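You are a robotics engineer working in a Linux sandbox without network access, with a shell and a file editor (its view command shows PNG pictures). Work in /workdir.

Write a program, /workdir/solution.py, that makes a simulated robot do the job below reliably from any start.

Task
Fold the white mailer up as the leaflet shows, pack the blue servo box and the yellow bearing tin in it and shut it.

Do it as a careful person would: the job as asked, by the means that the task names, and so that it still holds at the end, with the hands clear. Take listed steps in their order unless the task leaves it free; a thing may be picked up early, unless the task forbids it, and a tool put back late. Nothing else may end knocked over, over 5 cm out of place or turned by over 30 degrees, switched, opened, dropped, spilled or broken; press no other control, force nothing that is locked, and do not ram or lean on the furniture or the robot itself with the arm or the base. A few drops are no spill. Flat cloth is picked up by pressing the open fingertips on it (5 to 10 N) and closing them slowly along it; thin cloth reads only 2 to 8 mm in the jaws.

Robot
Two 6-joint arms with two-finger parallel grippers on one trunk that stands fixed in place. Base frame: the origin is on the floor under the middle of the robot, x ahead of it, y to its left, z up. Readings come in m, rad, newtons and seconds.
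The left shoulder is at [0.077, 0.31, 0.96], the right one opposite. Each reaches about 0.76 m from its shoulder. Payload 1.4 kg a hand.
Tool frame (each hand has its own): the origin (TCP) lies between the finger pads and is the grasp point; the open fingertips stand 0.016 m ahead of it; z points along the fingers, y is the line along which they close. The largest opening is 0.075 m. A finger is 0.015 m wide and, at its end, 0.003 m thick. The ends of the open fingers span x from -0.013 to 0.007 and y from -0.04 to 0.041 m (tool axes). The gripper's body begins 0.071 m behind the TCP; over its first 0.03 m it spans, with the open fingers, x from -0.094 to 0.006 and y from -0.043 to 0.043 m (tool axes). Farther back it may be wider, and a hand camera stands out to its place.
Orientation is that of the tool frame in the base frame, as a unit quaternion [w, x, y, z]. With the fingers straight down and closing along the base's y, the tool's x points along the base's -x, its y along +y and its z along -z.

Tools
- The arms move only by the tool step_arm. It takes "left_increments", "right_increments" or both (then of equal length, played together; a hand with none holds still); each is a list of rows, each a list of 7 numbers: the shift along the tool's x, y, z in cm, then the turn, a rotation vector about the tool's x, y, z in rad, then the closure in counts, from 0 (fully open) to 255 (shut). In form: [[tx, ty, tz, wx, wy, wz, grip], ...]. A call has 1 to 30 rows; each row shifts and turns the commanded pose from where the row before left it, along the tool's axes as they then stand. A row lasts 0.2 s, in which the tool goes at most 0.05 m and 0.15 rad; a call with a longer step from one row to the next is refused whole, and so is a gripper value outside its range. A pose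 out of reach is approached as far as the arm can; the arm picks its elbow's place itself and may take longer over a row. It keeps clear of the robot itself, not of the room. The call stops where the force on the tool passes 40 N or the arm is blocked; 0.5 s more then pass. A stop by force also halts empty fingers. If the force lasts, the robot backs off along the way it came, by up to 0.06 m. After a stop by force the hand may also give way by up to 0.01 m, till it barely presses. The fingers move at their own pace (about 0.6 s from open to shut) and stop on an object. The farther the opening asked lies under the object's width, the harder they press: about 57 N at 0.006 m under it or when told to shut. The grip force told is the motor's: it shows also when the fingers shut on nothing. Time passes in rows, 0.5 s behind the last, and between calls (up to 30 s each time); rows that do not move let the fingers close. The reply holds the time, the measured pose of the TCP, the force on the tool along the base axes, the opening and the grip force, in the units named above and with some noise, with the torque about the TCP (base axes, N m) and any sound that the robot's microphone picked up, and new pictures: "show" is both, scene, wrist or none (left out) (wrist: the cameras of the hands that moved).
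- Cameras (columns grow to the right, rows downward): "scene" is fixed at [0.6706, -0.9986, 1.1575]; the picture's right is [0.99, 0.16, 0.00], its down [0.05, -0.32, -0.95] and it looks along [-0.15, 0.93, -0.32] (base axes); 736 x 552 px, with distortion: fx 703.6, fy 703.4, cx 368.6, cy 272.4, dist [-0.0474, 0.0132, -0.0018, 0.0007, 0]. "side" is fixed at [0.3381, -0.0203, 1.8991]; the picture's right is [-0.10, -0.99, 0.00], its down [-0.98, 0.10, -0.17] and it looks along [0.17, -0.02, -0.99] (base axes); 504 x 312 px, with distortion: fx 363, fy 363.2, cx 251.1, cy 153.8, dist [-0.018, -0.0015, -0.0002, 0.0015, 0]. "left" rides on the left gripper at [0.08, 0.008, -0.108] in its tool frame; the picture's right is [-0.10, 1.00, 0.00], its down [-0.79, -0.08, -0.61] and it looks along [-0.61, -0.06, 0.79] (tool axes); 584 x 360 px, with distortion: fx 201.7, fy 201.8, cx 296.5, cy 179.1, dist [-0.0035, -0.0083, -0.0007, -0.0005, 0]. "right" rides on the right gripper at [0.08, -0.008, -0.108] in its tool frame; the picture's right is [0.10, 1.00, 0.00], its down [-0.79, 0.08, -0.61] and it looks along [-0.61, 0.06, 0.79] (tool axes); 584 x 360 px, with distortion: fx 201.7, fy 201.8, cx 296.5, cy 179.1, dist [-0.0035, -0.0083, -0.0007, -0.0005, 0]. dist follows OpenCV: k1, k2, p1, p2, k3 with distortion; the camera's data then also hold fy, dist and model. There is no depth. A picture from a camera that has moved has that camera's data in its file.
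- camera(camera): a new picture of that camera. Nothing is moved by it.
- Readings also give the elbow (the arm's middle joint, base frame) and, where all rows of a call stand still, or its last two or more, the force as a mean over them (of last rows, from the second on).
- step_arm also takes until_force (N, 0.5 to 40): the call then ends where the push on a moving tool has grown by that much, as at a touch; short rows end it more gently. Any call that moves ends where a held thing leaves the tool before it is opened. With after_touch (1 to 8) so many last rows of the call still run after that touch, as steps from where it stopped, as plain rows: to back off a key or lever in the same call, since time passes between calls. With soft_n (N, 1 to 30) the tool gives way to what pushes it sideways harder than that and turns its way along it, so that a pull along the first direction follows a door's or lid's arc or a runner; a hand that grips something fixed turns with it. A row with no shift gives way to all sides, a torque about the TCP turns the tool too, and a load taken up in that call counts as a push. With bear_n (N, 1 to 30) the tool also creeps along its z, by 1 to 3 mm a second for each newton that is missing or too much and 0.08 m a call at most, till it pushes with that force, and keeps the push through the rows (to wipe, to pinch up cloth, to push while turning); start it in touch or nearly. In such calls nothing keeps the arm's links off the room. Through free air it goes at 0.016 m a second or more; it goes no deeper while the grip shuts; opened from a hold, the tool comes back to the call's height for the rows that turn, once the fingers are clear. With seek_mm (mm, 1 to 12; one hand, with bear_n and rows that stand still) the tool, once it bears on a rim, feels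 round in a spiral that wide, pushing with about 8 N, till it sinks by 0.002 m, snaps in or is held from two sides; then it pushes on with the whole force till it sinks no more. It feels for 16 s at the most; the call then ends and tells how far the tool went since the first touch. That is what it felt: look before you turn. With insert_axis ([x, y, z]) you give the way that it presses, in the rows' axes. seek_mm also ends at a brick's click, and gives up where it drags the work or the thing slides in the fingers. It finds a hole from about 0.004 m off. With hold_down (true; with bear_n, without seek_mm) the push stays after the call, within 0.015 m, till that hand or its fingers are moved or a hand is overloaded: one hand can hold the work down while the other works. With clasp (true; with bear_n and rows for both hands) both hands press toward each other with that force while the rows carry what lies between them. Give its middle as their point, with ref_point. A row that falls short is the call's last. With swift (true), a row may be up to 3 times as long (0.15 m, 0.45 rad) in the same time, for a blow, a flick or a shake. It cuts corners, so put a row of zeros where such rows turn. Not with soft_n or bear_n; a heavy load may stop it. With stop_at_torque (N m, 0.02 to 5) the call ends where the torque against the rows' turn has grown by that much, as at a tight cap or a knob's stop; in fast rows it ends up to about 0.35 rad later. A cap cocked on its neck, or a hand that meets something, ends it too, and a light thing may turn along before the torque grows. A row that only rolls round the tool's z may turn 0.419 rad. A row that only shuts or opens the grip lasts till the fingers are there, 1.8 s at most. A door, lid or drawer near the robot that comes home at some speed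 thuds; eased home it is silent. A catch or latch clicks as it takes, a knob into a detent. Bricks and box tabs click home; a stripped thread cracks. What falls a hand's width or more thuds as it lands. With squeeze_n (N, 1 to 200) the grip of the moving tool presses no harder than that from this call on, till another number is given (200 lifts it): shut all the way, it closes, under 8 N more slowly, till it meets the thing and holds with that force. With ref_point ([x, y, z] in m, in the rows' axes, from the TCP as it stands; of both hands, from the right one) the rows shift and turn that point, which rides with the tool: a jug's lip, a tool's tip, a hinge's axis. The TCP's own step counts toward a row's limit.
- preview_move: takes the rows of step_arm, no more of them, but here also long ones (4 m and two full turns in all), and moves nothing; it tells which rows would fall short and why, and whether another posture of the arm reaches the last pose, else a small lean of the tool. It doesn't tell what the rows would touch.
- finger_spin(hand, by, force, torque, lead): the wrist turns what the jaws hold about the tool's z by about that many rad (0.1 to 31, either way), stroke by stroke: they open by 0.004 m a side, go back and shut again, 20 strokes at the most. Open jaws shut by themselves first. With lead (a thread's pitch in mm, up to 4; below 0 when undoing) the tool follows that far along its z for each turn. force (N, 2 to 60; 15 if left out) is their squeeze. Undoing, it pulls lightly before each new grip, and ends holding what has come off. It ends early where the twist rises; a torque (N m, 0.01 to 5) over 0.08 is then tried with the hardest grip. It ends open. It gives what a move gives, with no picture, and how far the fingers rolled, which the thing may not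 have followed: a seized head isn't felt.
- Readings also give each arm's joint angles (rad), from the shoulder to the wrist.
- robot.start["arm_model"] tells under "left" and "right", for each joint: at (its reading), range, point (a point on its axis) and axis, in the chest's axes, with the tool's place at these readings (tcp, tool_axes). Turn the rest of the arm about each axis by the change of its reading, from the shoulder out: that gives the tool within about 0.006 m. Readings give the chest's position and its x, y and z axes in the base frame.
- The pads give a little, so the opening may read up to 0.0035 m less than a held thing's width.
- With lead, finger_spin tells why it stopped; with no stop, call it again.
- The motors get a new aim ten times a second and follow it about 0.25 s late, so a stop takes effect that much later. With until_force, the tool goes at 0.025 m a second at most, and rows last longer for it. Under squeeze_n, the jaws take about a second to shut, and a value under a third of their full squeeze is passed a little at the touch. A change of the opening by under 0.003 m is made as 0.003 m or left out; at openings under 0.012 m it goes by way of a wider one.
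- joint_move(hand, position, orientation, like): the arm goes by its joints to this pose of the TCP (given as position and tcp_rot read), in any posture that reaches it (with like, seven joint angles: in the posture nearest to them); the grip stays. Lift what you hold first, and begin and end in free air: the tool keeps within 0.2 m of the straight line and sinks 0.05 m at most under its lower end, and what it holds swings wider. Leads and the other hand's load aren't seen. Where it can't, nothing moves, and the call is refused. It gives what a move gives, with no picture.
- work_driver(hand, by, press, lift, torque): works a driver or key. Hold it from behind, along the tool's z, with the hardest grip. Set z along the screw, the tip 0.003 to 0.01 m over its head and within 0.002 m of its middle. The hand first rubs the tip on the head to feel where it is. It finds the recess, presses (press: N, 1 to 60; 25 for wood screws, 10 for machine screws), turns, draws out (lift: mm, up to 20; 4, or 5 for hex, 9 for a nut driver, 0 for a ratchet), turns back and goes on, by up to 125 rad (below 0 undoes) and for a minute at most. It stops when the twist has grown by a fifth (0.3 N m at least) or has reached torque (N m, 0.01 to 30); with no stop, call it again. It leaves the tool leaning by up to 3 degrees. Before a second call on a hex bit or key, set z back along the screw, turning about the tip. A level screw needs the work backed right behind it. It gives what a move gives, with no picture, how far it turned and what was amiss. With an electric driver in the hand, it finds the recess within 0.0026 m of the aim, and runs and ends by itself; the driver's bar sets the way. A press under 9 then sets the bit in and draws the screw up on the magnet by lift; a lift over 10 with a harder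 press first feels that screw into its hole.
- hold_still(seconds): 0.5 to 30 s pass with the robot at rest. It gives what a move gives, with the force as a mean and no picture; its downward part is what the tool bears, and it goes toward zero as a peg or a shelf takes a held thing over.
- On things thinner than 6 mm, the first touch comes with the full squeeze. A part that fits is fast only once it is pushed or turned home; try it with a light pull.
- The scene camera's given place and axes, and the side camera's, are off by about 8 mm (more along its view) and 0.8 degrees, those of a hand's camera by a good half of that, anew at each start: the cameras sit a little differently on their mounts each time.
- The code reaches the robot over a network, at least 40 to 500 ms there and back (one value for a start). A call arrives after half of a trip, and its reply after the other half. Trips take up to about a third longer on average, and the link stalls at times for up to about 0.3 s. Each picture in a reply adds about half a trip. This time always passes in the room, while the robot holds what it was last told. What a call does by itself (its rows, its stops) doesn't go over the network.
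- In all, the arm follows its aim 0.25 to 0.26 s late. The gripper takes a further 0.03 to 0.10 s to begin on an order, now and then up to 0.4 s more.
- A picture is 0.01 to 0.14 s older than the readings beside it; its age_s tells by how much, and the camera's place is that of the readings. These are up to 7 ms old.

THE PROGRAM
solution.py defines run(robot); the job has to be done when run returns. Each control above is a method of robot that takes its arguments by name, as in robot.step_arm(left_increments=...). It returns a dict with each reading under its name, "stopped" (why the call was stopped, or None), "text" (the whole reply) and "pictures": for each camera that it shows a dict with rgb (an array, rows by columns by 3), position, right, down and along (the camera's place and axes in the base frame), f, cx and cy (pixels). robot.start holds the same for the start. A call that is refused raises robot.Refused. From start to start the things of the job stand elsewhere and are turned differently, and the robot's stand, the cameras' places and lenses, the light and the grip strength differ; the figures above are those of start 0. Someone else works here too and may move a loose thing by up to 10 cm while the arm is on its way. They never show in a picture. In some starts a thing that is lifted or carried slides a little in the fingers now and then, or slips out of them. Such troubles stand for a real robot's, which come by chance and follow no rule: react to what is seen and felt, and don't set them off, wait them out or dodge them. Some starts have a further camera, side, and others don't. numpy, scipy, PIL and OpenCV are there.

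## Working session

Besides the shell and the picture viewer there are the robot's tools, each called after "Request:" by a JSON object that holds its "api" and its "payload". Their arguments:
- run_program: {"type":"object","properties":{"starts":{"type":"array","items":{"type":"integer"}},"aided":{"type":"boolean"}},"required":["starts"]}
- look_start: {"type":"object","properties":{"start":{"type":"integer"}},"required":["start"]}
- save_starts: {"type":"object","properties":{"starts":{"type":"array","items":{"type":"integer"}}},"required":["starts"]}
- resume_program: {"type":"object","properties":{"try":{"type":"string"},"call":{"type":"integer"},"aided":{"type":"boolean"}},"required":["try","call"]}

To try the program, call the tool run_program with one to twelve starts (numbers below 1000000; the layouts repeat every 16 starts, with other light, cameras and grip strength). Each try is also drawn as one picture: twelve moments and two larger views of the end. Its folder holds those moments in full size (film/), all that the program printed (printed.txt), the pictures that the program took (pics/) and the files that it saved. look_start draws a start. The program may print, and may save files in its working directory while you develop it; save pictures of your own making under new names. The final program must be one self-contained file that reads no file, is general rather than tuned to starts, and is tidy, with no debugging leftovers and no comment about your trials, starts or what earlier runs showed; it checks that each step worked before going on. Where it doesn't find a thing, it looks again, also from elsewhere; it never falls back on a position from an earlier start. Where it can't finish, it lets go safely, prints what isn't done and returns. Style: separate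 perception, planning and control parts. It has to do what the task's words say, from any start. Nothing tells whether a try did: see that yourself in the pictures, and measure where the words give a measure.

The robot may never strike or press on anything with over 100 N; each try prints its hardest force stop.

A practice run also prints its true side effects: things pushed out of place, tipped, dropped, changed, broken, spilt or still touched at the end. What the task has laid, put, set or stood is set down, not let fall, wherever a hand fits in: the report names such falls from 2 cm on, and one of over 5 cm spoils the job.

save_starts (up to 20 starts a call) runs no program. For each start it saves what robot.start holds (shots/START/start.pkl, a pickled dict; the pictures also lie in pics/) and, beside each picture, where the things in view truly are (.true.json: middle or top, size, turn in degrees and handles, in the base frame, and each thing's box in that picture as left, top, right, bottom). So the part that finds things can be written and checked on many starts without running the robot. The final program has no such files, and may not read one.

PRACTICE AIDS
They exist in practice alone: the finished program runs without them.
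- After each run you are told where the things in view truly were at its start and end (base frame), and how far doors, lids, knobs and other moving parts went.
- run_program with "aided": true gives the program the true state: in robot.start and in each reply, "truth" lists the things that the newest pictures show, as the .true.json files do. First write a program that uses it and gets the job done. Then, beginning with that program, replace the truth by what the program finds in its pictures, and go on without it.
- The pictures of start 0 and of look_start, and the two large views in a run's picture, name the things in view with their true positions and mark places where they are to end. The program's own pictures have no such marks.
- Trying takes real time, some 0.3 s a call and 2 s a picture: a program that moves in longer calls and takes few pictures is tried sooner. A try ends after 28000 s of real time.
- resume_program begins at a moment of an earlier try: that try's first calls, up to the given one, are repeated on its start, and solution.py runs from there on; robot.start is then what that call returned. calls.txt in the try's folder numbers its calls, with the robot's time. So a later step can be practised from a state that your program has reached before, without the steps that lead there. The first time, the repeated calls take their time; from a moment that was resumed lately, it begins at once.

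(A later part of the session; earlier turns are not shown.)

```bash
cd /workdir; cat src/55_folds.py
```

```text
class Layout:
    """A frame on the mailer in which ways are laid out, in mm, degrees and newtons.

    Ways are written for the left hand and the mailer's left side; the right hand takes
    their mirror image.
    """

    def __init__(self, mailer, hand, frame=np.eye(4)):
        self.mailer, self.hand, self.frame = mailer, hand, frame

    def angle(self, crease):
        return self.mailer.angles[crease if crease in PANELS else f"{self.hand} {crease}"]

    def crease(self, name):
        walls = {wall: self.angle(wall) for wall in ("front wall", "back wall")}
        return crease_frame(name if name in PANELS else f"left {name}", walls)

    def within(self, frame):
        return Layout(self.mailer, self.hand, self.frame @ frame)

    def way(self, tip, R, gap=0, push=(0, 0, 0), step=12, rest=0):
        flip = -SIDE[self.hand]
        frame = self.mailer.place @ np.diag([flip, 1, 1, 1]) @ self.frame
        tool = frame @ tip_at(mm(*tip), R) @ np.diag([1, flip, 1, 1])
        return Way(tool, gap / 1000, frame[:3, :3] @ push, step / 1000, rest)

    def behind(self, crease, along, radius, angle, off, R, push=0, inward=0, sideways=0, **pace):
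        """Shut fingertips behind a flap that stands at an angle, pushing it on round its crease."""
        frame, turn = self.crease(crease), rot_x(rad(angle))
        tip = 1000 * apply(frame, mm(along, 0, 1.5) + turn @ mm(0, radius, -off))
        return self.way(tip, R, 0, frame[:3, :3] @ turn @ [sideways, -inward, push], **pace)


FREE = 1000 * Way.FREE


def polar(radius, angle):
    return radius * np.array([np.cos(rad(angle)), np.sin(rad(angle))])


def seconds(time):
    """The rows that a rest of this length takes."""
    return int(5 * time)


def raised(way, height, **pace):
    return Way(pose(mm(0, 0, height)) @ way.tool, way.opening, **pace)


def withdrawn(way, distance, **pace):
    return Way(way.tool @ pose(mm(0, 0, -distance)), way.opening, **pace)


def ready_way(at):
    """Beside the mailer and above its walls, with the hand's camera on it."""
    return at.way((-190, -25, 140), leaning(0, 42, -90), step=FREE, rest=2)


def hold_way(at, x, y, R, force):
    """A shut hand comes down on a flat panel and presses it to the table; and its way off."""
    def tip(height, push=0, y=y, **pace):
        return at.way((x, y, 3 + height + 1000 * tip_drop(R)), R, push=(0, 0, -push), **pace)

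    return ([tip(95, y=-25, step=FREE), tip(25, step=25), tip(0, 1, step=8), tip(0, force, rest=1)],
            [tip(0, 1), tip(12, step=8), tip(95, y=-25, step=25)])


HOLDS = {"front wall": (-55, -78, leaning(35, 17, 35), 14), "back wall": (-55, 80, leaning(15, 14), 14),
         "beside the lid's swing": (-70, -5, leaning(30, 38, 84), 14),
         "on the side flap": (-145, -20, leaning(8, 33, -90), 15),
         "behind the front wall's swing": (-35, 20, leaning(15, 35, 25), 16),
         "on the floor": (-35, 10, leaning(15, 30, 25), 16)}


def score_way(at, tilt, flip):
    """One finger is drawn up to an inner wall's edge and takes it up, while the other holds the blank down."""
    at, R = at.within(at.crease("inner wall")), rot_y(rad(tilt)) @ rot_z(np.pi * flip) @ DOWN

    def jaws(turn, gap, push=(0, 0), out=0, z=0, **pace):
        heel, turn = [0, out - 25.5, z + max(3, -1.38 * turn)], rot_x(rad(turn))
        return at.way(heel + turn @ [0, 41.5, 6.3 * abs(R[2, 0])], turn @ R, gap, (0, *push), **pace)

    return [jaws(-8, 75, out=15, z=60, step=FREE), jaws(-8, 75, out=15, z=25, step=25),
            jaws(-8, 75, (0, -1.5), 15, step=8, rest=1), jaws(-8, 75, (-1.2, -1.2), step=4, rest=2),
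            jaws(-2.3, 75, (-0.5, -3), step=4), jaws(-1.5, 75, (0, -16), rest=2), jaws(-1.5, 45, (0, -16), rest=5),
            jaws(7, 45, (0, -16), step=6), jaws(48, 45, (0, -16), rest=seconds(3)),
            jaws(48, 75, (0, -3), step=20, rest=2), jaws(48, 75, z=30, step=20), jaws(24, 75, z=70, step=FREE)]


def plan_score(arm, at):
    """The way to bend an inner wall up with the hand as upright as its reach allows."""
    return first_free(arm, (score_way(at, tilt, flip) for tilt in sorted(range(-35, 36, 5), key=abs) for flip in (0, 1)))[0]


def tipping_way(at, wall, tilt, peak):
    """While a wall is held to the table the blank is tipped up by an inner wall, which bends that wall's crease.

    Returns the way to the grip, the way up and half back, and the way off for when the wall is let go.
    """
    crease = at.crease(wall) @ pose(UP * BOARD / 2)

    def jaws(middle, lean, gap, angle=0, **pace):
        tipped = at.within(crease @ pose(R=rot_x(rad(-angle))) @ inverse(crease))
        return side_jaws(tipped, middle, lean, gap, along=34 if wall == "front wall" else -20, tilt=tilt, **pace)

    def grip(angle, rest=0):
        return jaws((90, 25), 45, 0, angle, step=15, rest=rest)

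    return ([jaws((145, 75), 50, 34, step=FREE), jaws((142, 38), 55, 34, step=20), jaws((140, 23), 55, 34, rest=1),
             jaws((98, 22), 55, 34, rest=1), jaws((93, 23), 50, 20), grip(0, 5)],
            [grip(peak / 3), grip(peak / 1.5), grip(peak, seconds(2.5)), grip(0.75 * peak), grip(peak / 2)],
            [grip(peak / 4), grip(0), jaws((93, 24), 50, 34, rest=2), jaws((140, 45), 52, 34, step=15), jaws((150, 85), 50, 34, step=25)])


def plan_tipping(arm, at, wall):
    """The way to tip the blank farthest that the arm takes freely."""
    peaks, tilts = ((66, 58, 50), range(0, -31, -6)) if wall == "front wall" else ((50,), (20, 15, 25, 10, 30))
    return max((tipping_way(at, wall, tilt, peak) for peak in peaks for tilt in tilts),
               key=lambda ways: min(ease(arm, ways[1]), 1.2))


def behind_lid(at, angle, along=-60, off=8, lean=60, push=1.2, **more):
    R = leaning(10 - 10 * min(angle / 60, 1), lean, -85)
    return at.behind("back wall", along, 124, angle, off, R, push, **more)


def lid_lift_way(at):
    """A finger slips under the raised lid and tips lid and back wall up."""
    start = max(at.angle("back wall") - 16, 7)
    entry = behind_lid(at, start, -165, 0, 55, 0, step=20, rest=1)
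    return [raised(entry, 60), entry, behind_lid(at, start, -112, 0, 58, 0), behind_lid(at, start + 10, -90, 2, 64, 0.6),
            behind_lid(at, start + 22, -70, 6, 68), *[behind_lid(at, angle, lean=lean) for angle, lean in ((50, 70), (70, 65))],
            behind_lid(at, 90), behind_lid(at, 108, rest=seconds(2.5)), *lid_leave_way(at, (90, 70, 48))]


def lid_leave_way(at, angles):
    return [*[behind_lid(at, angle, push=0, step=25) for angle in angles],
            behind_lid(at, angles[-1], -170, push=0, step=25)]


def back_wall_way(at):
    """The back wall is led over by the lid, then pressed well past upright, as it springs back."""
    start = min(at.angle("back wall") - 12, 70)

    def on_wall(angle, radius, push, inward=0, **pace):
        along, *slant = (np.interp(radius, (47, 70, 90, 105), values) for values in
                         ((-30, -40, -50, -55), (-25, -18, -10, -5), (33, 40, 48, 54), (10, -17, -45, -65)))
        return at.behind("back wall", along, radius, angle, 7, leaning(*slant), push, inward, **pace)

    return [behind_lid(at, start, -170, push=0, step=FREE), behind_lid(at, start, push=0, step=25),
            *[behind_lid(at, angle) for angle in (70, 90, 110, 125)], behind_lid(at, 138, rest=2),
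            on_wall(138, 105, 1.3, 0.8), on_wall(138, 90, 1.5, 1), on_wall(138, 70, 2, 1.3),
            on_wall(138, 47, 3, 1.8, rest=2), on_wall(146, 47, 8), on_wall(153, 47, 14, rest=seconds(4)),
            on_wall(140, 47, 3), on_wall(135, 70, 1, -0.5), on_wall(132, 105, 0.8, -0.5),
            *lid_leave_way(at, (125, 105, 85, 70))]


def front_wall_way(at, bearing):
    """The front wall is pushed well past upright, as it springs back."""
    R, now = leaning(bearing, 42, bearing - 8), at.angle("front wall")

    def on_wall(angle, radius, off, push=0, **pace):
        return at.behind("front wall", 40, radius, angle, off, R, push, **pace)

    under = [on_wall(12, 74, 8, rest=2), on_wall(max(now, 23), 54, 15, 0.7, rest=1)] if now < 45 else [on_wall(now - 22, 54, 12)]
    rise = [on_wall(angle, radius, off, push) for angle, radius, off, push in (
        (38, 52, 13, 1.5), (55, 50, 10, 2), (75, 49, 7, 2.3), (95, 48, 7, 2.4), (115, 48, 7, 2.4),
        (132, 47, 7, 2.4), (146, 47, 7, 8)) if angle > now + 5]
    rise[1].slack = 0.015
    back = [on_wall(angle, 49, 7, step=25) for angle in (110, 80, 66)]
    return [raised(under[0], 85), raised(under[0], 20, step=0.025), *under, *rise,
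            on_wall(153, 47, 7, 14, rest=seconds(3.5)), on_wall(138, 48, 7, 2), *back,
            raised(back[-1], 65, step=0.025)]


def plan_front_wall(arm, at):
    """The way with the finger as far under the front wall as the robot's trunk allows."""
    return first_free(arm, (front_wall_way(at, bearing) for bearing in (45, 39, 33, 27)), 0.8)[0]


def upright_way(at):
    """The front and the back wall, which give a little when their ears are folded, are pushed upright."""
    front = [at.behind("front wall", 55, 50, angle, 7, leaning(15, 40, 7), push, rest=rest)
             for angle, push, rest in ((55, 0, 0), (80, 0.7, 0), (94, 1.2, 3), (62, 0, 0))]
    beside = behind_lid(at, 62, -175, push=0, step=FREE)
    return [raised(front[0], 65), *front, raised(front[-1], 65, step=0.025), ready_way(at), beside,
            behind_lid(at, 62, push=0, step=25), behind_lid(at, 80, push=0.3), behind_lid(at, 93, push=0.6, rest=3),
            *lid_leave_way(at, (68,))]


def ear_way(at, ear):
    """An ear is pushed round toward its wall, as it springs back; low down, so that the wall stays up."""
    def on_ear(angle, push=0, **pace):
        if ear == "front ear":
            return at.behind(ear, -72, 42, angle, 8, leaning(np.interp(angle, (0, 100), (20, -5)), 40), push, **pace)
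        R = leaning(np.interp(angle, (0, 60, 90), (-5, 28, 40)), np.interp(angle, (90, 140), (45, 55)), -88)
        return at.behind(ear, 73, 43, angle, 8, R, push, **pace)

    first = at.angle(ear) - 24
    angles = np.linspace(first, 143, int((143 - first) / 25) + 2)
    sweep = [on_ear(angle, np.interp(angle, (first, first + 20, 120, 143), (0, 0.7, 0.8, 1.3))) for angle in angles]
    sweep[-1].rest, sweep[np.searchsorted(angles, 50)].slack = seconds(2.5), 0.02
    back = [on_ear(angle, step=25) for angle in (110, 65)]
    if ear == "front ear":
        return [raised(sweep[0], 65), *sweep, *back, raised(back[-1], 75, step=0.025)]
    outward = at.way((-1, 0, 0), DOWN).tool[:3, 3] - at.way((0, 0, 0), DOWN).tool[:3, 3]
    beside = Way(pose(45 * outward) @ sweep[0].tool, 0, step=0.025)
    return [at.way((-170, 0, 95), leaning(0, 45, -60), step=FREE), raised(beside, 30), beside, *sweep, *back,
            at.way((-170, -5, 95), leaning(20, 45, -70), step=25)]


def side_jaws(at, middle, lean, gap, push=(0, 0), along=-19, tilt=24, step=8, rest=0):
    """Jaws that close across a side wall; places are (outward, upward) from its lowest crease."""
    R = rot_x(rad(-lean)) @ rot_y(rad(-tilt)) @ DOWN
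    return at.within(at.crease("outer wall")).way((along, *middle), R, gap, (0, *push), step, rest)


def upper_finger(at, tip, lean, gap, push=(0, 0), **more):
    return side_jaws(at, tip + polar(gap / 2, -lean), lean, gap, push, **more)


def ridge(outer):
    """The outer wall's upper crease at this angle of the wall."""
    return polar(59, outer) + [0, 1.5]


def side_lift_way(at):
    """A finger slips under the raised inner wall and bends the outer wall's crease."""
    return [side_jaws(at, (145, 70), 50, 0, tilt=0, step=FREE), side_jaws(at, (142, 28), 50, 0, tilt=0, step=25),
            side_jaws(at, (138, 9), 50, 0, tilt=0), side_jaws(at, (105, 9), 50, 0, (-0.5, 0), tilt=0),
            *[side_jaws(at, polar(103, angle) + [0, 1.5], 55, 0, polar(0.8, angle + 90), tilt=angle / 4, step=15)
              for angle in (20, 40)],
            upper_finger(at, polar(100, 60), 55, 15, polar(0.8, 150), tilt=13),
            upper_finger(at, polar(100, 85), 55, 35, polar(0.8, 170), tilt=18, rest=4),
            upper_finger(at, polar(100, 60), 55, 30, step=20), upper_finger(at, polar(88, 40), 55, 20, step=20),
            upper_finger(at, polar(150, 35), 45, 10, step=20)]


def ridge_crease_way(at):
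    """The jaws take the inner wall at its root and bend the crease above the outer wall.

    Returns the way to the grip, the bending, and the way off.
    """
    def jaws(middle, lean, gap, press=0, **pace):
        return side_jaws(at, middle, lean, gap, (0, -press), along=-36, tilt=17, **pace)

    def astride(outer, bearing, depth, gap, **pace):
        return jaws(ridge(outer) - polar(depth, bearing), 90 - bearing, gap, **pace)

    outer = at.angle("outer wall")
    return ([astride(outer, outer + 22, -78, 40, step=FREE), astride(outer, outer + 22, 9, 40, step=12, rest=2),
             jaws((55, 20), 25, 30), jaws((58, 12), 14, 20, 1, rest=1), jaws((58, 6), 10, 19, 2, step=4),
             jaws((58, 6), 10, 19, 6, rest=1), jaws((58, 4), 10, 0, 8, rest=6)],
            [jaws((57, 4), 2, 0, 6, rest=1), jaws((57, 4), -12, 0, 6, rest=seconds(2))],
            [astride(8, 103, -3, 35, rest=2), side_jaws(at, (66, 100), 5, 35, along=-45, step=20)])


def round_side(at, angles, low, high, push=(0, 0), room=(0, 0), **pace):
    """One finger behind the outer wall, low mm up it, and one behind the inner wall, high mm up it."""
    outer, top, inner = np.cumsum(angles)
    below = polar(low, outer) + [0, 1.5] + polar(2 + room[0], outer - 90)
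    above = ridge(outer) + polar(6.9, top) + polar(high, inner) + polar(2 + room[1], inner - 90)
    span = below - above
    return upper_finger(at, above, min(deg(np.arctan2(-span[1], span[0])), 57), min(np.hypot(*span), 72), push, **pace)


def side_raise_way(at):
    """The outer wall goes up, with the inner wall leaning in from its top."""
    now = np.array([at.angle(crease) for crease in ("outer wall", "wall top", "inner wall")])
    start = round_side(at, now, 50, 42, room=(10, 16), step=15, rest=1)
    way = [withdrawn(start, 55), start]
    for outer in np.arange(80, now[0] + 4, -15)[::-1]:
        bent = np.minimum((outer - now[0]) / 30, 1)
        angles = [outer, *(now[1:] + bent * (np.maximum(now[1:], (58, 12)) - now[1:]))]
        way.append(round_side(at, angles, 43, 43, (-outer / 80, 0), (0, max(outer - 40, 0) / 5)))
    return way


def side_roll_way(at):
    """The inner wall is rolled over the ears and down."""
    return [round_side(at, (90, 60, 12), 42, 45, (-2, 0), (0, 8), rest=2),
            round_side(at, (90, 75, 22), 42, 45, (-2, -0.5), rest=2), round_side(at, (90, 80, 40), 38, 42, (-2, -1), rest=2),
            round_side(at, (90, 80, 62), 28, 45, (-1, -1), rest=2), round_side(at, (90, 78, 78), 14, 48, (0, -1), rest=2),
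            side_jaws(at, (-8, 12), 0, 28, (0, -1), rest=1)]


def side_lock_strokes(at):
    """The double wall is squeezed till its tabs stand over their slots, then stroked down in a light grip.

    Each stroke comes with its squeeze.
    """
    def jaws(z, gap, press=0, **pace):
        return side_jaws(at, (-3.5, z), 0, gap, (0, -press), **pace)

    stroke = [jaws(13, 17, rest=3), jaws(27, 17, rest=1), jaws(27, 0, rest=6),
              jaws(21, 0, 9, step=4), jaws(15, 0, 16, step=4, rest=2), jaws(13, 0, 3)]
    return [([jaws(12, 0, 2, rest=8)], 35), *[(stroke, 11)] * 5]


def side_press_way(at):
    """A shut hand presses a standing side wall's top down, so that its tabs click home."""
    def tip(z, press=0, **pace):
        return at.way((-86, -8, z), leaning(0, 38, 180), 0, (0, 0, -press), **pace)

    return [tip(128, step=FREE), tip(80, step=25), tip(60, 1, step=8), tip(59, 18, rest=4), tip(60, 1), tip(128, step=25)]


def side_leave_way(at, **slant):
    return [side_jaws(at, (-3.5, 23), 0, 45, rest=3, **slant), side_jaws(at, (-8, 95), 0, 45, step=20, **slant)]


def side_hold_way(at):
    """A hand grips a finished side wall and presses it to the table; and its way off."""
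    def jaws(z, gap, press=0, **pace):
        return side_jaws(at, (-3.5, z), 0, gap, (0, -press), tilt=38, **pace)

    return ([jaws(95, 45, step=FREE), jaws(25, 45, step=12), jaws(25, 0, rest=3), jaws(25, 0, 12)],
            side_leave_way(at, tilt=38))


def ear_hold_way(at):
    """The open jaws press on a side's two ears and draw them together, which sets the walls upright.

    Returns the way on, the drawing together, and the way off.
    """
    def jaws(z, gap, press=0, **pace):
        return at.way((-86, 0, z), leaning(0, 38, 180), gap, (0, 0, -press), **pace)

    return ([jaws(128, 75, step=FREE), jaws(83, 75, step=25), jaws(61, 75, 1, step=8), jaws(60, 75, 7, rest=1)],
            [jaws(60, 75, 14), jaws(59, 62, 14, rest=2), jaws(57, 44, 14, rest=5)],
            [jaws(57, 55, 2, rest=1), jaws(80, 60, step=10), jaws(128, 60, step=25)])


def on_lid(at, angle=0):
    """A frame on the lid's hinge, with z up the lid and y out of its back."""
    return at.within(pose(mm(0, 56.5, 60.5), rot_x(rad(angle))))


def lid_jaws(at, x, y, gap, push=(0, 0, 0), **pace):
    """Jaws that close across the upright lid from its side: the front finger x mm out from the wing's crease."""
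    return on_lid(at).way((-87.3 - x, y + gap / 2, 60), leaning(0, 60, 180), gap, push, **pace)


def lid_hold_way(at):
    """A hand grips the upright lid over its wing; and its way off."""
    return ([lid_jaws(at, 110, -22, 44, step=FREE), lid_jaws(at, -25, -22, 44, step=15), lid_jaws(at, -25, 0, 0, rest=4)],
            [lid_jaws(at, -25, -30, 44, rest=2), lid_jaws(at, 40, -30, 44, step=20), lid_jaws(at, 100, -20, 44, step=FREE)])


def tuck_crease_way(at):
    """The jaws take the tuck flap from the side and bend it forward."""
    def jaws(angle, x, gap, radius=14, step=15, rest=0):
        frame = on_lid(at).within(pose(mm(0, 0, 109.8), rot_x(rad(angle))))
        return frame.way((-x, 0, radius), leaning(0, 60, 0), gap, step=step, rest=rest)

    return [jaws(0, 190, 40, 40, FREE), jaws(0, 110, 40, 30, 20), jaws(0, 52, 40), jaws(0, 52, 0, rest=5),
            jaws(25, 52, 0), jaws(50, 52, 0), jaws(75, 52, 0, rest=4), jaws(45, 52, 0), jaws(42, 52, 30, rest=2),
            jaws(42, 120, 30, 40, 20), jaws(30, 180, 30, 40, FREE)]


def wing_way(at):
    """The front finger folds a wing against the lid, where the jaws then hold it; and the way off."""
    return ([lid_jaws(at, 100, 22, 16, step=FREE), lid_jaws(at, 38, 22, 16, rest=1),
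             lid_jaws(at, 38, 0, 20, (0, -2, 0)), lid_jaws(at, 30, -18, 34, (0, -2, 0)),
             lid_jaws(at, 12, -32, 44, (1.5, -1, 0), rest=2), lid_jaws(at, -10, -36, 48), lid_jaws(at, -28, -30, 42, rest=2),
             lid_jaws(at, -42, -20, 30), lid_jaws(at, -42, -3, 0, rest=seconds(2))],
            [lid_jaws(at, -42, -30, 36), lid_jaws(at, -30, -62, 75, rest=1), lid_jaws(at, 30, -62, 75, step=20),
             lid_jaws(at, 100, -50, 75, step=FREE)])


def over_lid(slant):
    return rot_x(rad(slant)) @ rot_y(rad(-60)) @ DOWN


def wedge(at, lid, tuck, press=0, forward=0, x=52, radius=31, slant=-28, extra=0, **pace):
    """One finger behind the lid and one on the tuck flap, over the crease between them."""
    on_tuck = [0, 109.8] + polar(radius, 90 + tuck) + polar(1.5, tuck)
    across = polar(1, slant)
    gap = max((1.5 - on_tuck[0]) / across[0], 16) + extra
    way = on_lid(at, lid).way((-x, *(on_tuck + across * gap / 2)), over_lid(slant), gap, (0, -forward, 0), **pace)
    way.push -= press * UP
    return way


def tuck_way(at):
    """The jaws come down over the lid's top and fold the tuck flap in between them."""
    return [at.way((-200, 30, 170), leaning(0, 40, -90), step=FREE),
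            wedge(at, 0, -5, x=150, radius=36, slant=-10, extra=8, step=FREE),
            wedge(at, 0, -5, radius=36, slant=-10, extra=8, rest=2),
            wedge(at, 0, 45, 1, 1, extra=6, rest=2), wedge(at, 0, 70, 3, 1, extra=6, rest=2),
            wedge(at, 0, 90, 4, extra=6, rest=2), wedge(at, 0, 110, 5, rest=2)]


def lid_press(at, lid, slant, gap, press=0, x=52, height=0, **pace):
    """The rear finger on the lid's back, with the other one clear of the front wall."""
    finger = 1000 * apply(on_lid(at, lid).frame, mm(-x, 4, 82)) + [0, 0, height]
    return at.way(finger - [0, *polar(gap / 2, slant)], over_lid(slant), gap, (0, 0, -press), **pace)


def shut_way(at):
    """The lid swings down with the tuck flap held in, and is pressed home."""
    return [*[wedge(at, lid, 113, press, forward, rest=2) for lid, press, forward in (
                (8, 7, 1.5), (16, 5, 1), (28, 3, 0.5), (40, 2, 0.3), (52, 1.5, 0), (60, 1.3, 0), (68, 1.3, 0))],
            *[lid_press(at, *values, rest=2) for values in (
                (70, 20, 40, 1.5), (72, 5, 55, 1.5), (80, 3, 55, 2), (90, 3, 55, 3), (90, 3, 55, 8))],
            lid_press(at, 90, 3, 55, height=20), lid_press(at, 90, 3, 55, x=100, height=70, step=FREE)]


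def grasp_for(thing, lean):
    """The tool's pose in a thing's frame when it holds the thing across its width."""
    R = leaning(0, lean)
    return tip_at(mm(thing.grip + 11 * R[0, 2], 0, 4 + 6 * R[0, 2]), R)


def pick_way(grip):
    """Down to a thing with open jaws, and the grip."""
    low = Way(grip, OPENING, step=0.01, rest=1)
    return [raised(low, 105), raised(low, 38, step=0.025)], [low, Way(grip, 0, rest=6)]


def plan_pick(arm, thing, place, leans):
    """The grasp that the arm takes most freely: (the tool's pose, its lean), or None."""
    for lean in leans:
        grips = [place @ pose(R=rot_z(rad(turn))) @ grasp_for(thing, lean) for turn in thing.turns]
        scores = [ease(arm, sum(pick_way(grip), [])) for grip in grips]
        if max(scores) >= 0.6:
            return grips[int(np.argmax(scores))], lean
    return None


def parking(arm, thing, place, mailer, table):
    """Where a thing should lie while the mailer is folded; None if it may stay."""
    side = np.sign(place[1, 3])
    if abs(place[1, 3]) > 0.395 and plan_pick(arm, thing, place, [PACKING_LEAN]):
        return None
    x, y = (v.ravel() for v in np.meshgrid(np.arange(0.39, 0.52, 0.01), side * np.arange(0.36, 0.49, 0.01)))
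    spots = np.column_stack([x, y, np.full(len(x), TABLE_Z)])
    to_blank = np.linalg.norm(spots[:, None] - apply(mailer.place, RIM), axis=2).min(1)
    crowded = np.maximum(0.06 - table.room(spots), 0) + np.maximum(0.07 - to_blank, 0)
    cost = 20 * crowded + 5 * np.maximum(0.42 - abs(y), 0) + np.linalg.norm(spots - place[:3, 3], axis=1)
    spot = spots[cost.argmin()]
    return on_table(*spot[:2], np.arctan2(*(spot - arm_root(arm.hand))[1::-1]))


def put_way(thing, grip, height):
    """Down from a height till the thing stands; and the way off with the jaws loosened."""
    low, loose = Way(grip, 0, -2 * UP, step=0.006, rest=1), Way(grip, thing.size[1] + 0.009, rest=3)
    down = [raised(low, height, step=0.02), *([raised(low, 18, step=0.015)] if height > 30 else []), low]
    return down, [loose, withdrawn(raised(loose, 3), 75, step=0.015)]


def shift_ways(thing, grip, goal):
    """A held thing is carried just over the table to another place; and the way off."""
    down, off = put_way(thing, goal, 15)
    return [raised(Way(grip, 0), 15, step=0.01), *down], off


def pack_ways(mailer, hand, thing, grip):
    """A held thing is carried low up to the mailer, over its front corner and in; and the way off."""
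    def over(x, y, height=0, opening=0, **pace):
        place = mailer.place @ pose(mm(x, y, 3 + height), rot_z(np.pi / 2))
        return Way(place @ grasp_for(thing, PACKING_LEAN), opening, **pace)

    (x, y), beside = thing.slot, 190 * SIDE[hand]
    down, off = put_way(thing, over(x, y).tool, 76)
    return ([raised(Way(grip, 0), 22, step=0.012), over(beside, y - 35, 20), over(beside, y - 35, 82, step=0.025),
             over(x, y - 35, 80, step=0.025), *down],
            [*off, over(x, y - 50, 92, off[0].opening)])


PACKING_LEAN = 32
```

```bash
cd /workdir; cat src/80_job.py
```

```text
class Job:
    """The steps of the job, each checked by sight, touch or sound and tried again if it failed."""

    def __init__(self, robot):
        self.hands = Hands(robot)
        self.ways_off = {}
        self.mailer = self.table = None

    def at(self, hand):
        return Layout(self.mailer, hand)

    def ready(self, hand):
        """The hand's resting place beside the mailer; beside where it belongs, if it lies far off."""
        place = on_table(*np.clip(self.mailer.place[:2, 3], (0.37, -0.06), (0.44, 0.06)),
                         np.clip(wrap(yaw_of(self.mailer.place) + np.pi / 2), -0.15, 0.15) - np.pi / 2)
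        return ready_way(Layout(Mailer(place), hand))

    def move(self, hand, way, squeeze=None, carrying=False):
        self.hands.move({hand: way}, squeeze, carrying)

    def hold(self, hand, kind, ways, squeeze=None):
        """Put a hand on the mailer, unless it holds it in this way already."""
        held, off = self.ways_off.get(hand, (None, []))
        if held != kind:
            self.ways_off[hand] = (kind, ways[-1])
            self.move(hand, off + ways[0], squeeze)

    def press(self, hand, kind):
        self.hold(hand, kind, hold_way(self.at(hand), *HOLDS[kind]))

    def release(self, *hands):
        self.hands.move({hand: self.ways_off.pop(hand)[1] + [self.ready(hand)]
                         for hand in hands if hand in self.ways_off})

    def back_off(self):
        """Loosen the jaws and draw both hands back from whatever they touch."""
        for hand in sorted(HANDS, key=lambda hand: hand in self.ways_off):
            here = Way(self.hands.tool(hand), min(self.hands.width(hand) + 0.02, OPENING), rest=2)
            ways = [[here, withdrawn(here, far, step=0.015), raised(withdrawn(here, far), 30)] for far in (70, 40, 15)]
            if hand in self.ways_off:
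                ways.insert(0, self.ways_off.pop(hand)[1])
            for way in ways:
                try:
                    self.move(hand, way)
                    break
                except Hindered:
                    continue

    def look(self):
        """Bring the mailer's place and angles up to date, seen from the free hands and the room."""
        free = [hand for hand in HANDS if hand not in self.ways_off]
        self.hands.move({hand: self.ready(hand) for hand in free})
        views = [self.hands.look(camera) for camera in free + list(self.hands.fixed)]
        self.mailer = self.sense(views)

    def achieve(self, goal, done, act, tries=3):
        for _ in range(tries):
            if done():
                return
            try:
                act()
            except Hindered as reason:
                print(f"While {goal}: {reason}.")
                self.back_off()
            self.look()
        if not done():
            raise Unfinished(goal)

    def bend(self, crease, least, act):
        self.achieve(f"folding the {crease}", lambda: self.mailer.angles[crease] >= least, act)

    # ---- making room

    def shift(self, thing):
        """Take a thing out of the hands' way, to where it can be picked up for packing."""
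        place = self.find(thing)
        hand = "left" if place[1, 3] > 0 else "right"
        goal = parking(self.hands.arms[hand], thing, place, self.mailer, self.table)
        if goal is None:
            return
        grip, lean = self.pick(hand, thing, place, (PACKING_LEAN, 15, 0, 45))
        carry, off = shift_ways(thing, grip, goal @ grasp_for(thing, lean))
        self.move(hand, carry, carrying=True)
        self.move(hand, off + [Way(park_pose(hand), OPENING)])

    def pick(self, hand, thing, place, leans):
        plan = plan_pick(self.hands.arms[hand], thing, place, leans)
        if plan is None:
            raise Hindered(f"the {thing.name} is out of reach")
        above, down = pick_way(plan[0])
        self.move(hand, above)
        place = self.find(thing, hand)
        plan = plan_pick(self.hands.arms[hand], thing, place, leans)
        above, down = pick_way(plan[0])
        self.move(hand, above[1:] + down, squeeze=20)
        if not self.hands.grips(hand, thing.size[1] - 0.001, 0.005):
            raise Hindered(f"the {thing.name} is not in the jaws")
        return plan

    def place_mailer(self, goal, slack):
        """Slide the mailer to where the hands can work on it."""
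        def near():
            off = inverse(goal) @ self.mailer.place
            return (np.abs([*(1000 * off[:2, 3]), deg(yaw_of(off))]) < slack).all()

        def slide():
            self.release(*HANDS)
            end = goal
            if self.mailer.angles["back wall"] < 45:
                ways, end = plan_slide(self.hands.arms, self.mailer, goal, self.table)
                self.hands.move({hand: way[:-3] for hand, way in ways.items()}, squeeze=30)
                self.hands.settle(*HANDS)
                self.hands.move({hand: way[-3:] for hand, way in ways.items()})
            else:
                self.hold("left", "lid", lid_hold_way(self.at("left")), 200)
                on, off = lid_hold_way(Layout(Mailer(goal), "left"))
                self.move("left", [Way(on[-1].tool, 0, step=0.01, rest=2)])
                self.ways_off["left"] = ("lid", off)
                self.release("left")
            self.mailer = Mailer(end, self.mailer.angles)

        self.achieve("sliding the mailer into reach", near, slide, tries=7)

    # ---- folding

    def score(self, hand):
        """Bend an inner wall of the flat blank up a little, so that a finger gets under it."""
        def act():
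            self.place_mailer(work_place(self.table, 0.39, 0.085, 0.28), (30, 22, 8))
            self.move(hand, plan_score(self.hands.arms[hand], self.at(hand)), 8)

        self.achieve(f"bending up the {hand} inner wall", lambda: self.at(hand).angle("inner wall") >= 17, act, tries=6)

    def tip(self, wall):
        """Bend a wall's crease a little, so that a finger gets under the wall."""
        def act():
            grip, up, off = plan_tipping(self.hands.arms["left"], self.at("left"), wall)
            self.press("right", wall)
            self.move("left", grip + up, 30)
            self.release("right")
            self.move("left", off)

        self.bend(wall, 15, act)

    def raise_walls(self):
        def lift_lid():
            self.press("right", "beside the lid's swing")
            self.move("left", lid_lift_way(self.at("left")))

        def back_wall():
            self.press("right", "on the side flap")
            self.move("left", back_wall_way(self.at("left")))
            self.release("right")

        def front_wall():
            self.press("right", "behind the front wall's swing")
            self.move("left", plan_front_wall(self.hands.arms["left"], self.at("left")))

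        self.bend("back wall", 45, lift_lid)
        self.bend("back wall", 76, back_wall)
        self.place_mailer(work_place(self.table, 0.41), (18, 13, 5))
        self.bend("front wall", 72, front_wall)

    def fold_ears(self, hand, least=70):
        def act():
            self.steady(OTHER[hand])
            at = self.at(hand)
            for ear in open_ears():
                self.move(hand, ear_way(at, ear))

        def open_ears():
            return [ear for ear in ("front ear", "back ear") if self.at(hand).angle(ear) < least]

        self.achieve(f"folding the {hand} ears", lambda: not open_ears(), act)

    def stands(self, hand):
        """Whether a side wall is rolled over and stays so."""
        return self.at(hand).angle("outer wall") > 80 and self.at(hand).angle("wall top") + self.at(hand).angle("inner wall") > 160

    def steady(self, hand):
        """Hold the mailer down with one hand while the other works."""
        self.release(OTHER[hand])
        if self.stands(hand):
            self.hold(hand, "side wall", side_hold_way(self.at(hand)), 20)
        elif self.ways_off.get(hand, (None,))[0] != "behind the front wall's swing":
            self.press(hand, "on the floor")

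    def fold_side(self, hand):
        other = OTHER[hand]

        def lift():
            self.steady(other)
            self.move(hand, side_lift_way(self.at(hand)), 12)

        def crease():
            self.bend(f"{hand} outer wall", 26, lift)
            self.steady(other)
            grip, bending, off = ridge_crease_way(self.at(hand))
            self.move(hand, grip, 30)
            self.move(hand, bending + off, 50)

        def roll():
            at, self.hands.clicks, on_ears = self.at(hand), 0, ear_hold_way(self.at(other))
            self.steady(other)
            if not self.stands(other):
                self.move(hand, upright_way(at) + [self.ready(hand)])
                self.hold(other, "ears", on_ears, 4)
            self.move(hand, side_raise_way(at), 10)
            if not self.stands(other):
                self.move(other, on_ears[1])
            self.move(hand, side_roll_way(at))
            for way, squeeze in side_lock_strokes(at):
                if self.hands.clicks < 2:
                    self.move(hand, way, squeeze)
            self.move(hand, side_leave_way(at))
            self.release(other)

        self.bend(f"{hand} wall top", 42, crease)
        self.achieve(f"locking the {hand} side wall", lambda: self.stands(hand), roll, tries=1)
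        for _ in range(2):
            if self.hands.clicks < 2:
                self.move(hand, side_press_way(self.at(hand)))

    def pack(self, thing):
        place = self.find(thing)
        hand = "left" if place[1, 3] > self.mailer.place[1, 3] else "right"
        grip, _ = self.pick(hand, thing, place, (PACKING_LEAN,))
        carry, off = pack_ways(self.mailer, hand, thing, grip)
        self.move(hand, carry, carrying=True)
        self.move(hand, off)

    def shut(self):
        def crease_tuck():
            self.hold("left", "lid", lid_hold_way(self.at("left")), 200)
            self.move("right", tuck_crease_way(self.at("right")), 200)

        def wings():
            self.hold("left", "lid", lid_hold_way(self.at("left")), 200)
            self.hold("right", "wing", wing_way(self.at("right")), 12)
            self.hold("left", "wing", wing_way(self.at("left")), 12)
            self.release("right")

        def close():
            self.hold("left", "wing", wing_way(self.at("left")), 12)
            self.move("right", tuck_way(self.at("right")), 10)
            self.release("left")
            self.move("right", shut_way(self.at("right")))

        self.bend("tuck flap", 25, crease_tuck)
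        self.achieve("folding the lid's wings", lambda: min(self.at(h).angle("lid wing") for h in HANDS) >= 92, wings)
        self.achieve("shutting the lid", lambda: self.mailer.angles["lid"] >= 85, close, tries=1)

    def steps(self):
        def start():
            place, views = survey(self.hands)
            self.mailer, self.table = Mailer(place), self.map_table(views)

        def prepare():
            for thing in THINGS:
                self.shift(thing)
            self.look()
            self.place_mailer(work_place(self.table, 0.39, 0.085, 0.28), (20, 10, 4))

        def score():
            self.score("right")
            self.score("left")

        def tip():
            self.tip("front wall")
            self.place_mailer(work_place(self.table, 0.39, behind=0.28), (20, 20, 6))
            self.tip("back wall")

        def pack():
            for thing in THINGS:
                self.pack(thing)
                self.look()

        def second_side():
            self.fold_ears("right", 72)
            self.fold_side("right")

        return [("survey", start), ("prepare", prepare), ("score", score), ("tip", tip), ("walls", self.raise_walls),
                ("ears", lambda: [self.fold_ears(hand) for hand in HANDS]),
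                ("left", lambda: self.fold_side("left")), ("right", second_side), ("pack", pack), ("shut", self.shut)]
```

```bash
cd /workdir; cat src/60_control.py dev/harness.py
```

```text
# ======================================================================================
# Control
# ======================================================================================

def read_pose(reply, hand):
    w, x, y, z = reply[f"{hand}_tcp_rot"]
    return pose(reply[f"{hand}_position"], Rotation.from_quat([x, y, z, w]).as_matrix())


class Hands:
    """Moves both hands in true poses, making up for the joints' errors and friction."""

    ROWS_PER_CALL = 30

    def __init__(self, robot):
        self.robot, self.reply = robot, robot.start
        self.cameras = list(robot.start["pictures"])
        self.arms, self.command, self.goal, self.aim, self.heading = {}, {}, {}, {}, {}
        for hand in HANDS:
            tool = read_pose(self.reply, hand)
            seat = inverse(tool) @ View(robot.start["pictures"][hand]).pose
            self.arms[hand] = ArmModel(hand, seat)
            self.command[hand] = tool
            self.goal[hand] = Way(tool, self.reply[f"{hand}_gripper_width"])
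            self.aim[hand], self.heading[hand] = self.joints(hand), np.zeros(6)
        self.friction = {hand: JOINT_FRICTION.copy() for hand in HANDS}
        self.fixed, self.clicks = {}, 0

    def joints(self, hand):
        return backward(hand, read_pose(self.reply, hand))

    def tool(self, hand):
        """Where the hand truly is."""
        q = self.joints(hand)
        flex = JOINT_FLEX * joint_load(hand, q, self.goal[hand].push)
        return self.arms[hand].tool(q - flex, self.heading[hand])

    def lack(self, hand):
        """The way from the fingertips to their goal."""
        return apply(self.goal[hand].tool, TIP) - apply(self.tool(hand), TIP)

    def width(self, hand):
        return self.reply[f"{hand}_gripper_width"]

    def grips(self, hand, width, slack):
        """Whether the jaws press on something about this wide."""
        return abs(self.width(hand) - width) < slack and self.reply[f"{hand}_gripper_force"] > 3

    def recalibrated(self):
        """Restate the hands' goals after their models have changed."""
        for hand in HANDS:
            self.goal[hand].tool = self.arms[hand].tool(self.aim[hand], self.heading[hand])

    def look(self, camera):
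        view = View(self.robot.camera(camera=camera)["pictures"][camera])
        if camera in HANDS:
            view.pose = self.tool(camera) @ self.arms[camera].camera_in_tool()
        elif camera in self.fixed:
            view.pose = self.fixed[camera]
        return view

    def _rows(self, hand, way):
        """The increments that take the command to one point of a way."""
        arm = self.arms[hand]
        q = arm.joints(way.tool, self.heading[hand])
        self.heading[hand] = np.clip(self.heading[hand] + (q - self.aim[hand]) / 0.002, -1, 1)
        self.aim[hand], self.goal[hand] = q, way
        lead = self.friction[hand] * self.heading[hand]
        lead += joint_load(hand, q, way.push) * (1 / JOINT_STIFFNESS + JOINT_FLEX)
        return self._row_to(hand, q + lead)

    def _row_to(self, hand, q):
        target = forward(hand, np.clip(q, JOINT_LOW + 0.003, JOINT_HIGH - 0.003))
        step = inverse(self.command[hand]) @ target
        shift, turn = step[:3, 3], rot_log(step[:3, :3])
        part = min(1, 0.048 / (np.linalg.norm(shift) + 1e-9), 0.145 / (np.linalg.norm(turn) + 1e-9))
        self.command[hand] = self.command[hand] @ nudge(part * np.concatenate([shift, turn]))
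        closure = int(round(255 * np.clip(1 - self.goal[hand].opening / OPENING, 0, 1)))
        return [*map(float, 100 * part * shift), *map(float, part * turn), closure]

    def _send(self, rows, **options):
        self.reply = self.robot.step_arm(**{f"{h}_increments": r for h, r in rows.items()}, **options)
        self.clicks += sum(heard.count("click") for heard in re.findall(r"heard:.*", self.reply["text"]))
        if self.reply["stopped"] or "out of reach" in self.reply["text"]:
            for hand in HANDS if self.reply["stopped"] else rows:
                self.command[hand] = read_pose(self.reply, hand)
                self._yield(hand)
            return False
        return True

    def _yield(self, hand):
        """Let the hand's next way begin where it is."""
        self.aim[hand], self.heading[hand] = self.joints(hand), np.zeros(6)
        self.goal[hand] = Way(self.tool(hand), self.goal[hand].opening)

    def move(self, ways, squeeze=None, carrying=False):
        """Take the hands along their ways together: {hand: a pose, a Way or a list of them}.

        Unless a hand is carrying something, it goes on when card slips from between its fingers.
        """
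        ways = {h: [w if isinstance(w, Way) else Way(w) for w in (v if isinstance(v, list) else [v])]
                for h, v in ways.items()}
        dense = self._fill_in(ways) if ways else {}
        for hand, way in dense.items():
            for point in way:
                wanted, point.tool = point.tool, self.arms[hand].within_reach(point.tool)
                if gap(wanted, point.tool)[1] > rad(14):
                    raise Hindered(f"the {hand} hand cannot reach its way")
        options = {"squeeze_n": squeeze} if squeeze else {}
        while left := len(next(iter(dense.values()), ())):
            checks = [k + 1 for way in dense.values() for k, point in enumerate(way) if point.slack]
            done, resting = min(left, self.ROWS_PER_CALL, *checks), dict(self.goal)
            rows = {hand: [self._rows(hand, point) for point in way[:done]] for hand, way in dense.items()}
            if not self._send(rows, **options):
                slip = re.search(r"row (\d+).*left the tool", self.reply["text"])
                if carrying or not slip:
                    raise Hindered(self.reply["stopped"] or "a pose was out of reach")
                done = int(slip[1])
                dense = {hand: dense[hand] + dense[hand][-1:] if hand in dense else [resting[hand]] * (left + 1)
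                         for hand in HANDS}
            for hand in rows:
                if np.linalg.norm(self.lack(hand)) > (self.goal[hand].slack or 0.035):
                    self._yield(hand)
                    raise Hindered(f"the {hand} hand was held back")
            dense, options = {hand: way[done:] for hand, way in dense.items()}, {}

    def settle(self, *hands):
        """Make up for what the fingertips still lack of their goals along the table."""
        self.move({hand: Way(pose(self.lack(hand) * [1, 1, 0]) @ self.goal[hand].tool, push=self.goal[hand].push, step=0.006, rest=1)
                   for hand in hands})

    def _fill_in(self, ways):
        """The ways with one point for each row."""
        dense = {hand: [self.goal[hand]] for hand in ways}
        for k in range(max(map(len, ways.values()))):
            legs = {h: (dense[h][-1], v[k] if k < len(v) else dense[h][-1]) for h, v in ways.items()}
            paths = {hand: self._path(hand, *leg) for hand, leg in legs.items()}
            count = max(self._row_count(paths[hand], *leg) for hand, leg in legs.items())
            rest = max(v[k].rest for v in ways.values() if k < len(v))
            for hand, (a, b) in legs.items():
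                opening = a.opening if b.opening is None else b.opening
                dense[hand] += [Way(paths[hand](t), opening, a.push + t * (b.push - a.push))
                                for t in [*(np.arange(1, count + 1) / count)] + [1] * rest]
                dense[hand][-1].slack = b.slack if b is not a else None
        return {hand: way[1:] for hand, way in dense.items()}

    def _path(self, hand, a, b):
        """The poses along a leg: straight where it is slow, else evenly by the joints but no lower."""
        if b.step < Way.FREE:
            return lambda t: blend(a.tool, b.tool, t)
        first, last = backward(hand, a.tool), backward(hand, b.tool)

        def between(t):
            tool, straight = forward(hand, first + t * (last - first)), blend(a.tool, b.tool, t)
            return pose(UP * max(straight[2, 3] - tool[2, 3], 0)) @ tool

        return lambda t: b.tool if t == 1 else between(t)

    @staticmethod
    def _row_count(path, a, b):
        tools = [path(t) for t in np.linspace(0, 1, 5)]
        shift, turn = 4 * np.max([gap(*pair) for pair in zip(tools, tools[1:])], 0)
        rows = max(shift / b.step, turn / min(0.125, 6 * b.step), np.linalg.norm(b.push - a.push) / 6)
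        return max(1, int(np.ceil(rows - 1e-3)))


# development only
import pickle,glob,os,time,traceback,inspect
np.set_printoptions(precision=4,suppress=True,linewidth=170)
_LOG=open('log.txt','w');SHOTS=[];CFG=dict(truth=True,stop=None,verbose=False)
def note(*a): print(*a,file=_LOG,flush=True)
SHORT=lambda n:''.join(w[0] for w in n.replace('white mailer ','').split()).upper()
class Spy:
    def __init__(s,robot): s.r=robot;s.start=robot.start;s.n=0;s.Refused=robot.Refused;s.last=robot.start;s.truth={};s.tag='';s._tr(robot.start)
    def _tr(s,r):
        t=r.get('truth')
        if isinstance(t,dict): t=t['things']
        s.fresh={x['name']:x for x in t or []};s.truth.update(s.fresh)
    def __getattr__(s,name):
        f=getattr(s.r,name)
        def g(**k):
            r=f(**k);s.n+=1;s._tr(r)
            if 'time_s' in r: s.last=r
            extra=[l for l in r['text'].split('\n') if l and not any(l.startswith(k) for k in('left_','right_','chest','time_s','left joints allow','right joints allow','taken','stops so far'))]
            if extra or r['stopped']: note('  #%d'%s.n,*[e.split('(the readings')[0] if 'reach' not in e else e for e in extra or [r['stopped']]])
            return r
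        return g
def pic(v): return dict(rgb=v.rgb,position=v.pose[:3,3],right=v.pose[:3,0],down=v.pose[:3,1],along=v.pose[:3,2],f=v.focal[0],fy=v.focal[1],cx=v.centre[0],cy=v.centre[1],dist=v.distortion)
def keep(job,kind,views,**more):
    h=job.hands;sp=h.robot
    SHOTS.append(dict(kind=kind,tag=f'{sp.tag} #{sp.n}',pics=[(getattr(v,'name',''),pic(v)) for v in views],truth=dict(sp.truth),tools={k:h.tool(k) for k in HANDS},widths={k:h.width(k) for k in HANDS},W=getattr(h,'W',None),
        prior=job.mailer and (job.mailer.place,dict(job.mailer.angles)),held={k:v[0] for k,v in job.ways_off.items()},**more))
_look=Hands.look
def _look2(self,camera):
    v=_look(self,camera);v.name=camera;return v
Hands.look=_look2
def true_frame(sp,n='white mailer'):
    m=sp.truth[n];return on_table(*m['centre'][:2],rad(m['yaw']))
def true_angles(sp): return {k:sp.truth['white mailer '+k]['now'] for k in CREASES if 'white mailer '+k in sp.truth}
def angles(sp,since={}):
    m=sp.truth.get('white mailer')
    if not m: return ''
    return ' '.join(f'{SHORT(n)}={v:.0f}' for n,v in true_angles(sp).items() if abs(v-since.get(n,0))>2.5 and not(since is _SEEN and _SEEN.update({n:v})))+f' @{m["centre"][0]*1000:.0f},{m["centre"][1]*1000:.0f},{m["yaw"]:.0f}'+(f' tilt {m["tilt"]}' if m.get('tilt') else '')
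def where(hands,h,B,tip=TIP): return np.round(apply(inverse(B)@hands.tool(h),tip)*1000).astype(int)
_move=Hands.move;_SEEN={}
def _move2(self,ways,*a,**k):
    fr=[f.function for f in inspect.stack(0)[1:7] if f.function not in('move','<lambda>','achieve','bend','<dictcomp>')];sp=self.robot
    if fr[0] not in('look','release','hold','press'): sp.tag=fr[0] if fr[0]!='act' else fr[1]
    try: _move(self,ways,*a,**k)
    finally:
        if ways and CFG['verbose'] and hasattr(self,'W') and fr[0]!='look':
            note(f' {sp.n}',fr[0],*[f"{h[0]}{where(self,h,self.W@true_frame(sp))} w{self.width(h)*1000:.0f}/{self.reply[h+'_gripper_force']:.0f} F{np.linalg.norm(self.reply[h+'_contact_force']):.0f}" for h in ways],angles(sp,_SEEN))
Hands.move=_move2
class StubTable:
    def __init__(s,edge,far): s.edge,s.far=edge,far
    def room(s,p): p=np.asarray(p);return np.minimum(np.minimum(p[...,0]-s.edge,s.far-p[...,0]),np.minimum(.5-p[...,1],p[...,1]+.55))
LAY=[(.485,-.023,.35,.78),(.379,-.068,.24,.72),(.41,.05,.24,.72),(.394,-.128,.25,.72),(.366,-.091,.25,.72),(.458,-.053,.245,.72),(.469,-.124,.255,.72),(.298,.017,.13,.61),(.4,-.18,.21,.68),(.394,-.123,.22,.70),(.431,-.095,.28,.74),(.434,-.181,.245,.72),(.427,.054,.26,.72),(.317,-.038,.19,.66),(.395,-.116,.25,.72),(.341,-.129,.19,.66)]
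class DevJob(Job):
    def map_table(self,views):
        sp=self.hands.robot
        if sp.truth:
            self.hands.W=self.mailer0@inverse(true_frame(sp));note('world shift',np.round((self.mailer0-true_frame(sp))[:2,3]*1000,1),round(deg(yaw_of(self.hands.W)),1))
        keep(self,'survey',views,place=self.mailer0)
        if hasattr(Job,'map_table'): return Job.map_table(self,views)
        t=sp.start['truth'];t=t['things'] if isinstance(t,dict) else t;c=[x for x in t if x['name']=='white mailer'][0]['centre']
        l=min(LAY,key=lambda l:np.hypot(l[0]-c[0],l[1]-c[1]));d=(self.mailer0-true_frame(sp))[0,3];return StubTable(l[2]+d,l[3]+d)
    def sense(self,views):
        sp=self.hands.robot;keep(self,'look',views);old=self.mailer.angles
        note(f'LOOK {sp.n} {sp.tag}:',angles(sp,old))
        return Mailer(self.hands.W@true_frame(sp),{**old,**true_angles(sp)})
    def find(self,thing,hand=None):
        keep(self,'thing',[self.hands.look(c) for c in([hand] if hand else self.hands.cameras)],thing=thing.name);sp=self.hands.robot
        note('find',thing.name,sp.truth[thing.name]['centre'],sp.truth[thing.name]['yaw'])
        return self.hands.W@true_frame(sp,thing.name)
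_survey=survey
def survey(hands):
    r=_survey(hands);DevJob.mailer0=r[0];return r
class _P(pickle.Pickler):
    def persistent_id(s,o):
        if isinstance(o,Spy): return 'spy'
        if isinstance(o,type) and globals().get(o.__name__) is o and o.__module__==Job.__module__: return o.__name__
def dump(job):
    def enc(o):
        if isinstance(o,Spy): return None
        if type(o).__module__==Job.__module__: return ('obj',type(o).__name__,enc({k:v for k,v in o.__dict__.items() if k!='reply'}))
        if isinstance(o,dict): return {k:enc(v) for k,v in o.items()}
        if isinstance(o,(list,tuple)): return type(o)(enc(v) for v in o)
        return o
    return enc(job)
def load(o):
    if isinstance(o,tuple) and len(o)==3 and isinstance(o[0],str) and o[0]=='obj':
        c=globals()[o[1]];x=c.__new__(c);x.__dict__.update(slack=None) if c is Way else 0;x.__dict__.update(load(o[2]));return x
    if isinstance(o,dict): return {k:load(v) for k,v in o.items()}
    if isinstance(o,(list,tuple)): return type(o)(load(v) for v in o)
    return o
def checkpoint(job,name):
    sp=job.hands.robot;r=job.hands.reply=sp.hold_still(seconds=0.5)
    pickle.dump(dict(job=dump(job),n=sp.n,truth=sp.truth,name=name,key=(r['time_s'],r['left_position'],r['right_position'])),open(f'ck_{name}.pkl','wb'));note(f'== {name} call {sp.n} t={r["time_s"]:.0f}')
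def restore(sp):
    r=sp.start
    if r['time_s']==0: return DevJob(sp),None
    best=None
    for f in glob.glob('/workdir/runs/*/ck_*.pkl'):
        c=pickle.load(open(f,'rb'))
        if 'job' not in c: continue
        k=c['key'];e=abs(k[0]-r['time_s'])*0.001+np.abs(np.r_[k[1],k[2]]-np.r_[r['left_position'],r['right_position']]).sum()-1e-14*os.path.getmtime(f)
        if best is None or e<best[0]: best=(e,c,f)
    e,c,f=best;note('resumed',f,round(e,4));job=load(c['job']);job.hands.robot=sp;job.hands.reply=r;sp.n=c['n'];sp.truth={**c['truth'],**sp.truth};_SEEN.update(true_angles(sp))
    return job,c['name']
def main(sp):
    job,name=restore(sp);steps=job.steps();names=[n for n,_ in steps]
    for n,f in steps[names.index(name)+1 if name else 0:]:
        f();checkpoint(job,n)
        if n==CFG['stop']: break
def run(robot):
    sp=Spy(robot);t=time.time()
    try: main(sp)
    except Exception as e: note(traceback.format_exc()[-(90 if isinstance(e,Unfinished) else 500):])
    finally:
        note('END',angles(sp),'calls',sp.n,'real',round(time.time()-t),'from',time.strftime('%H:%M:%S',time.gmtime(t)));pickle.dump(SHOTS,open('shots.pkl','wb'))
```

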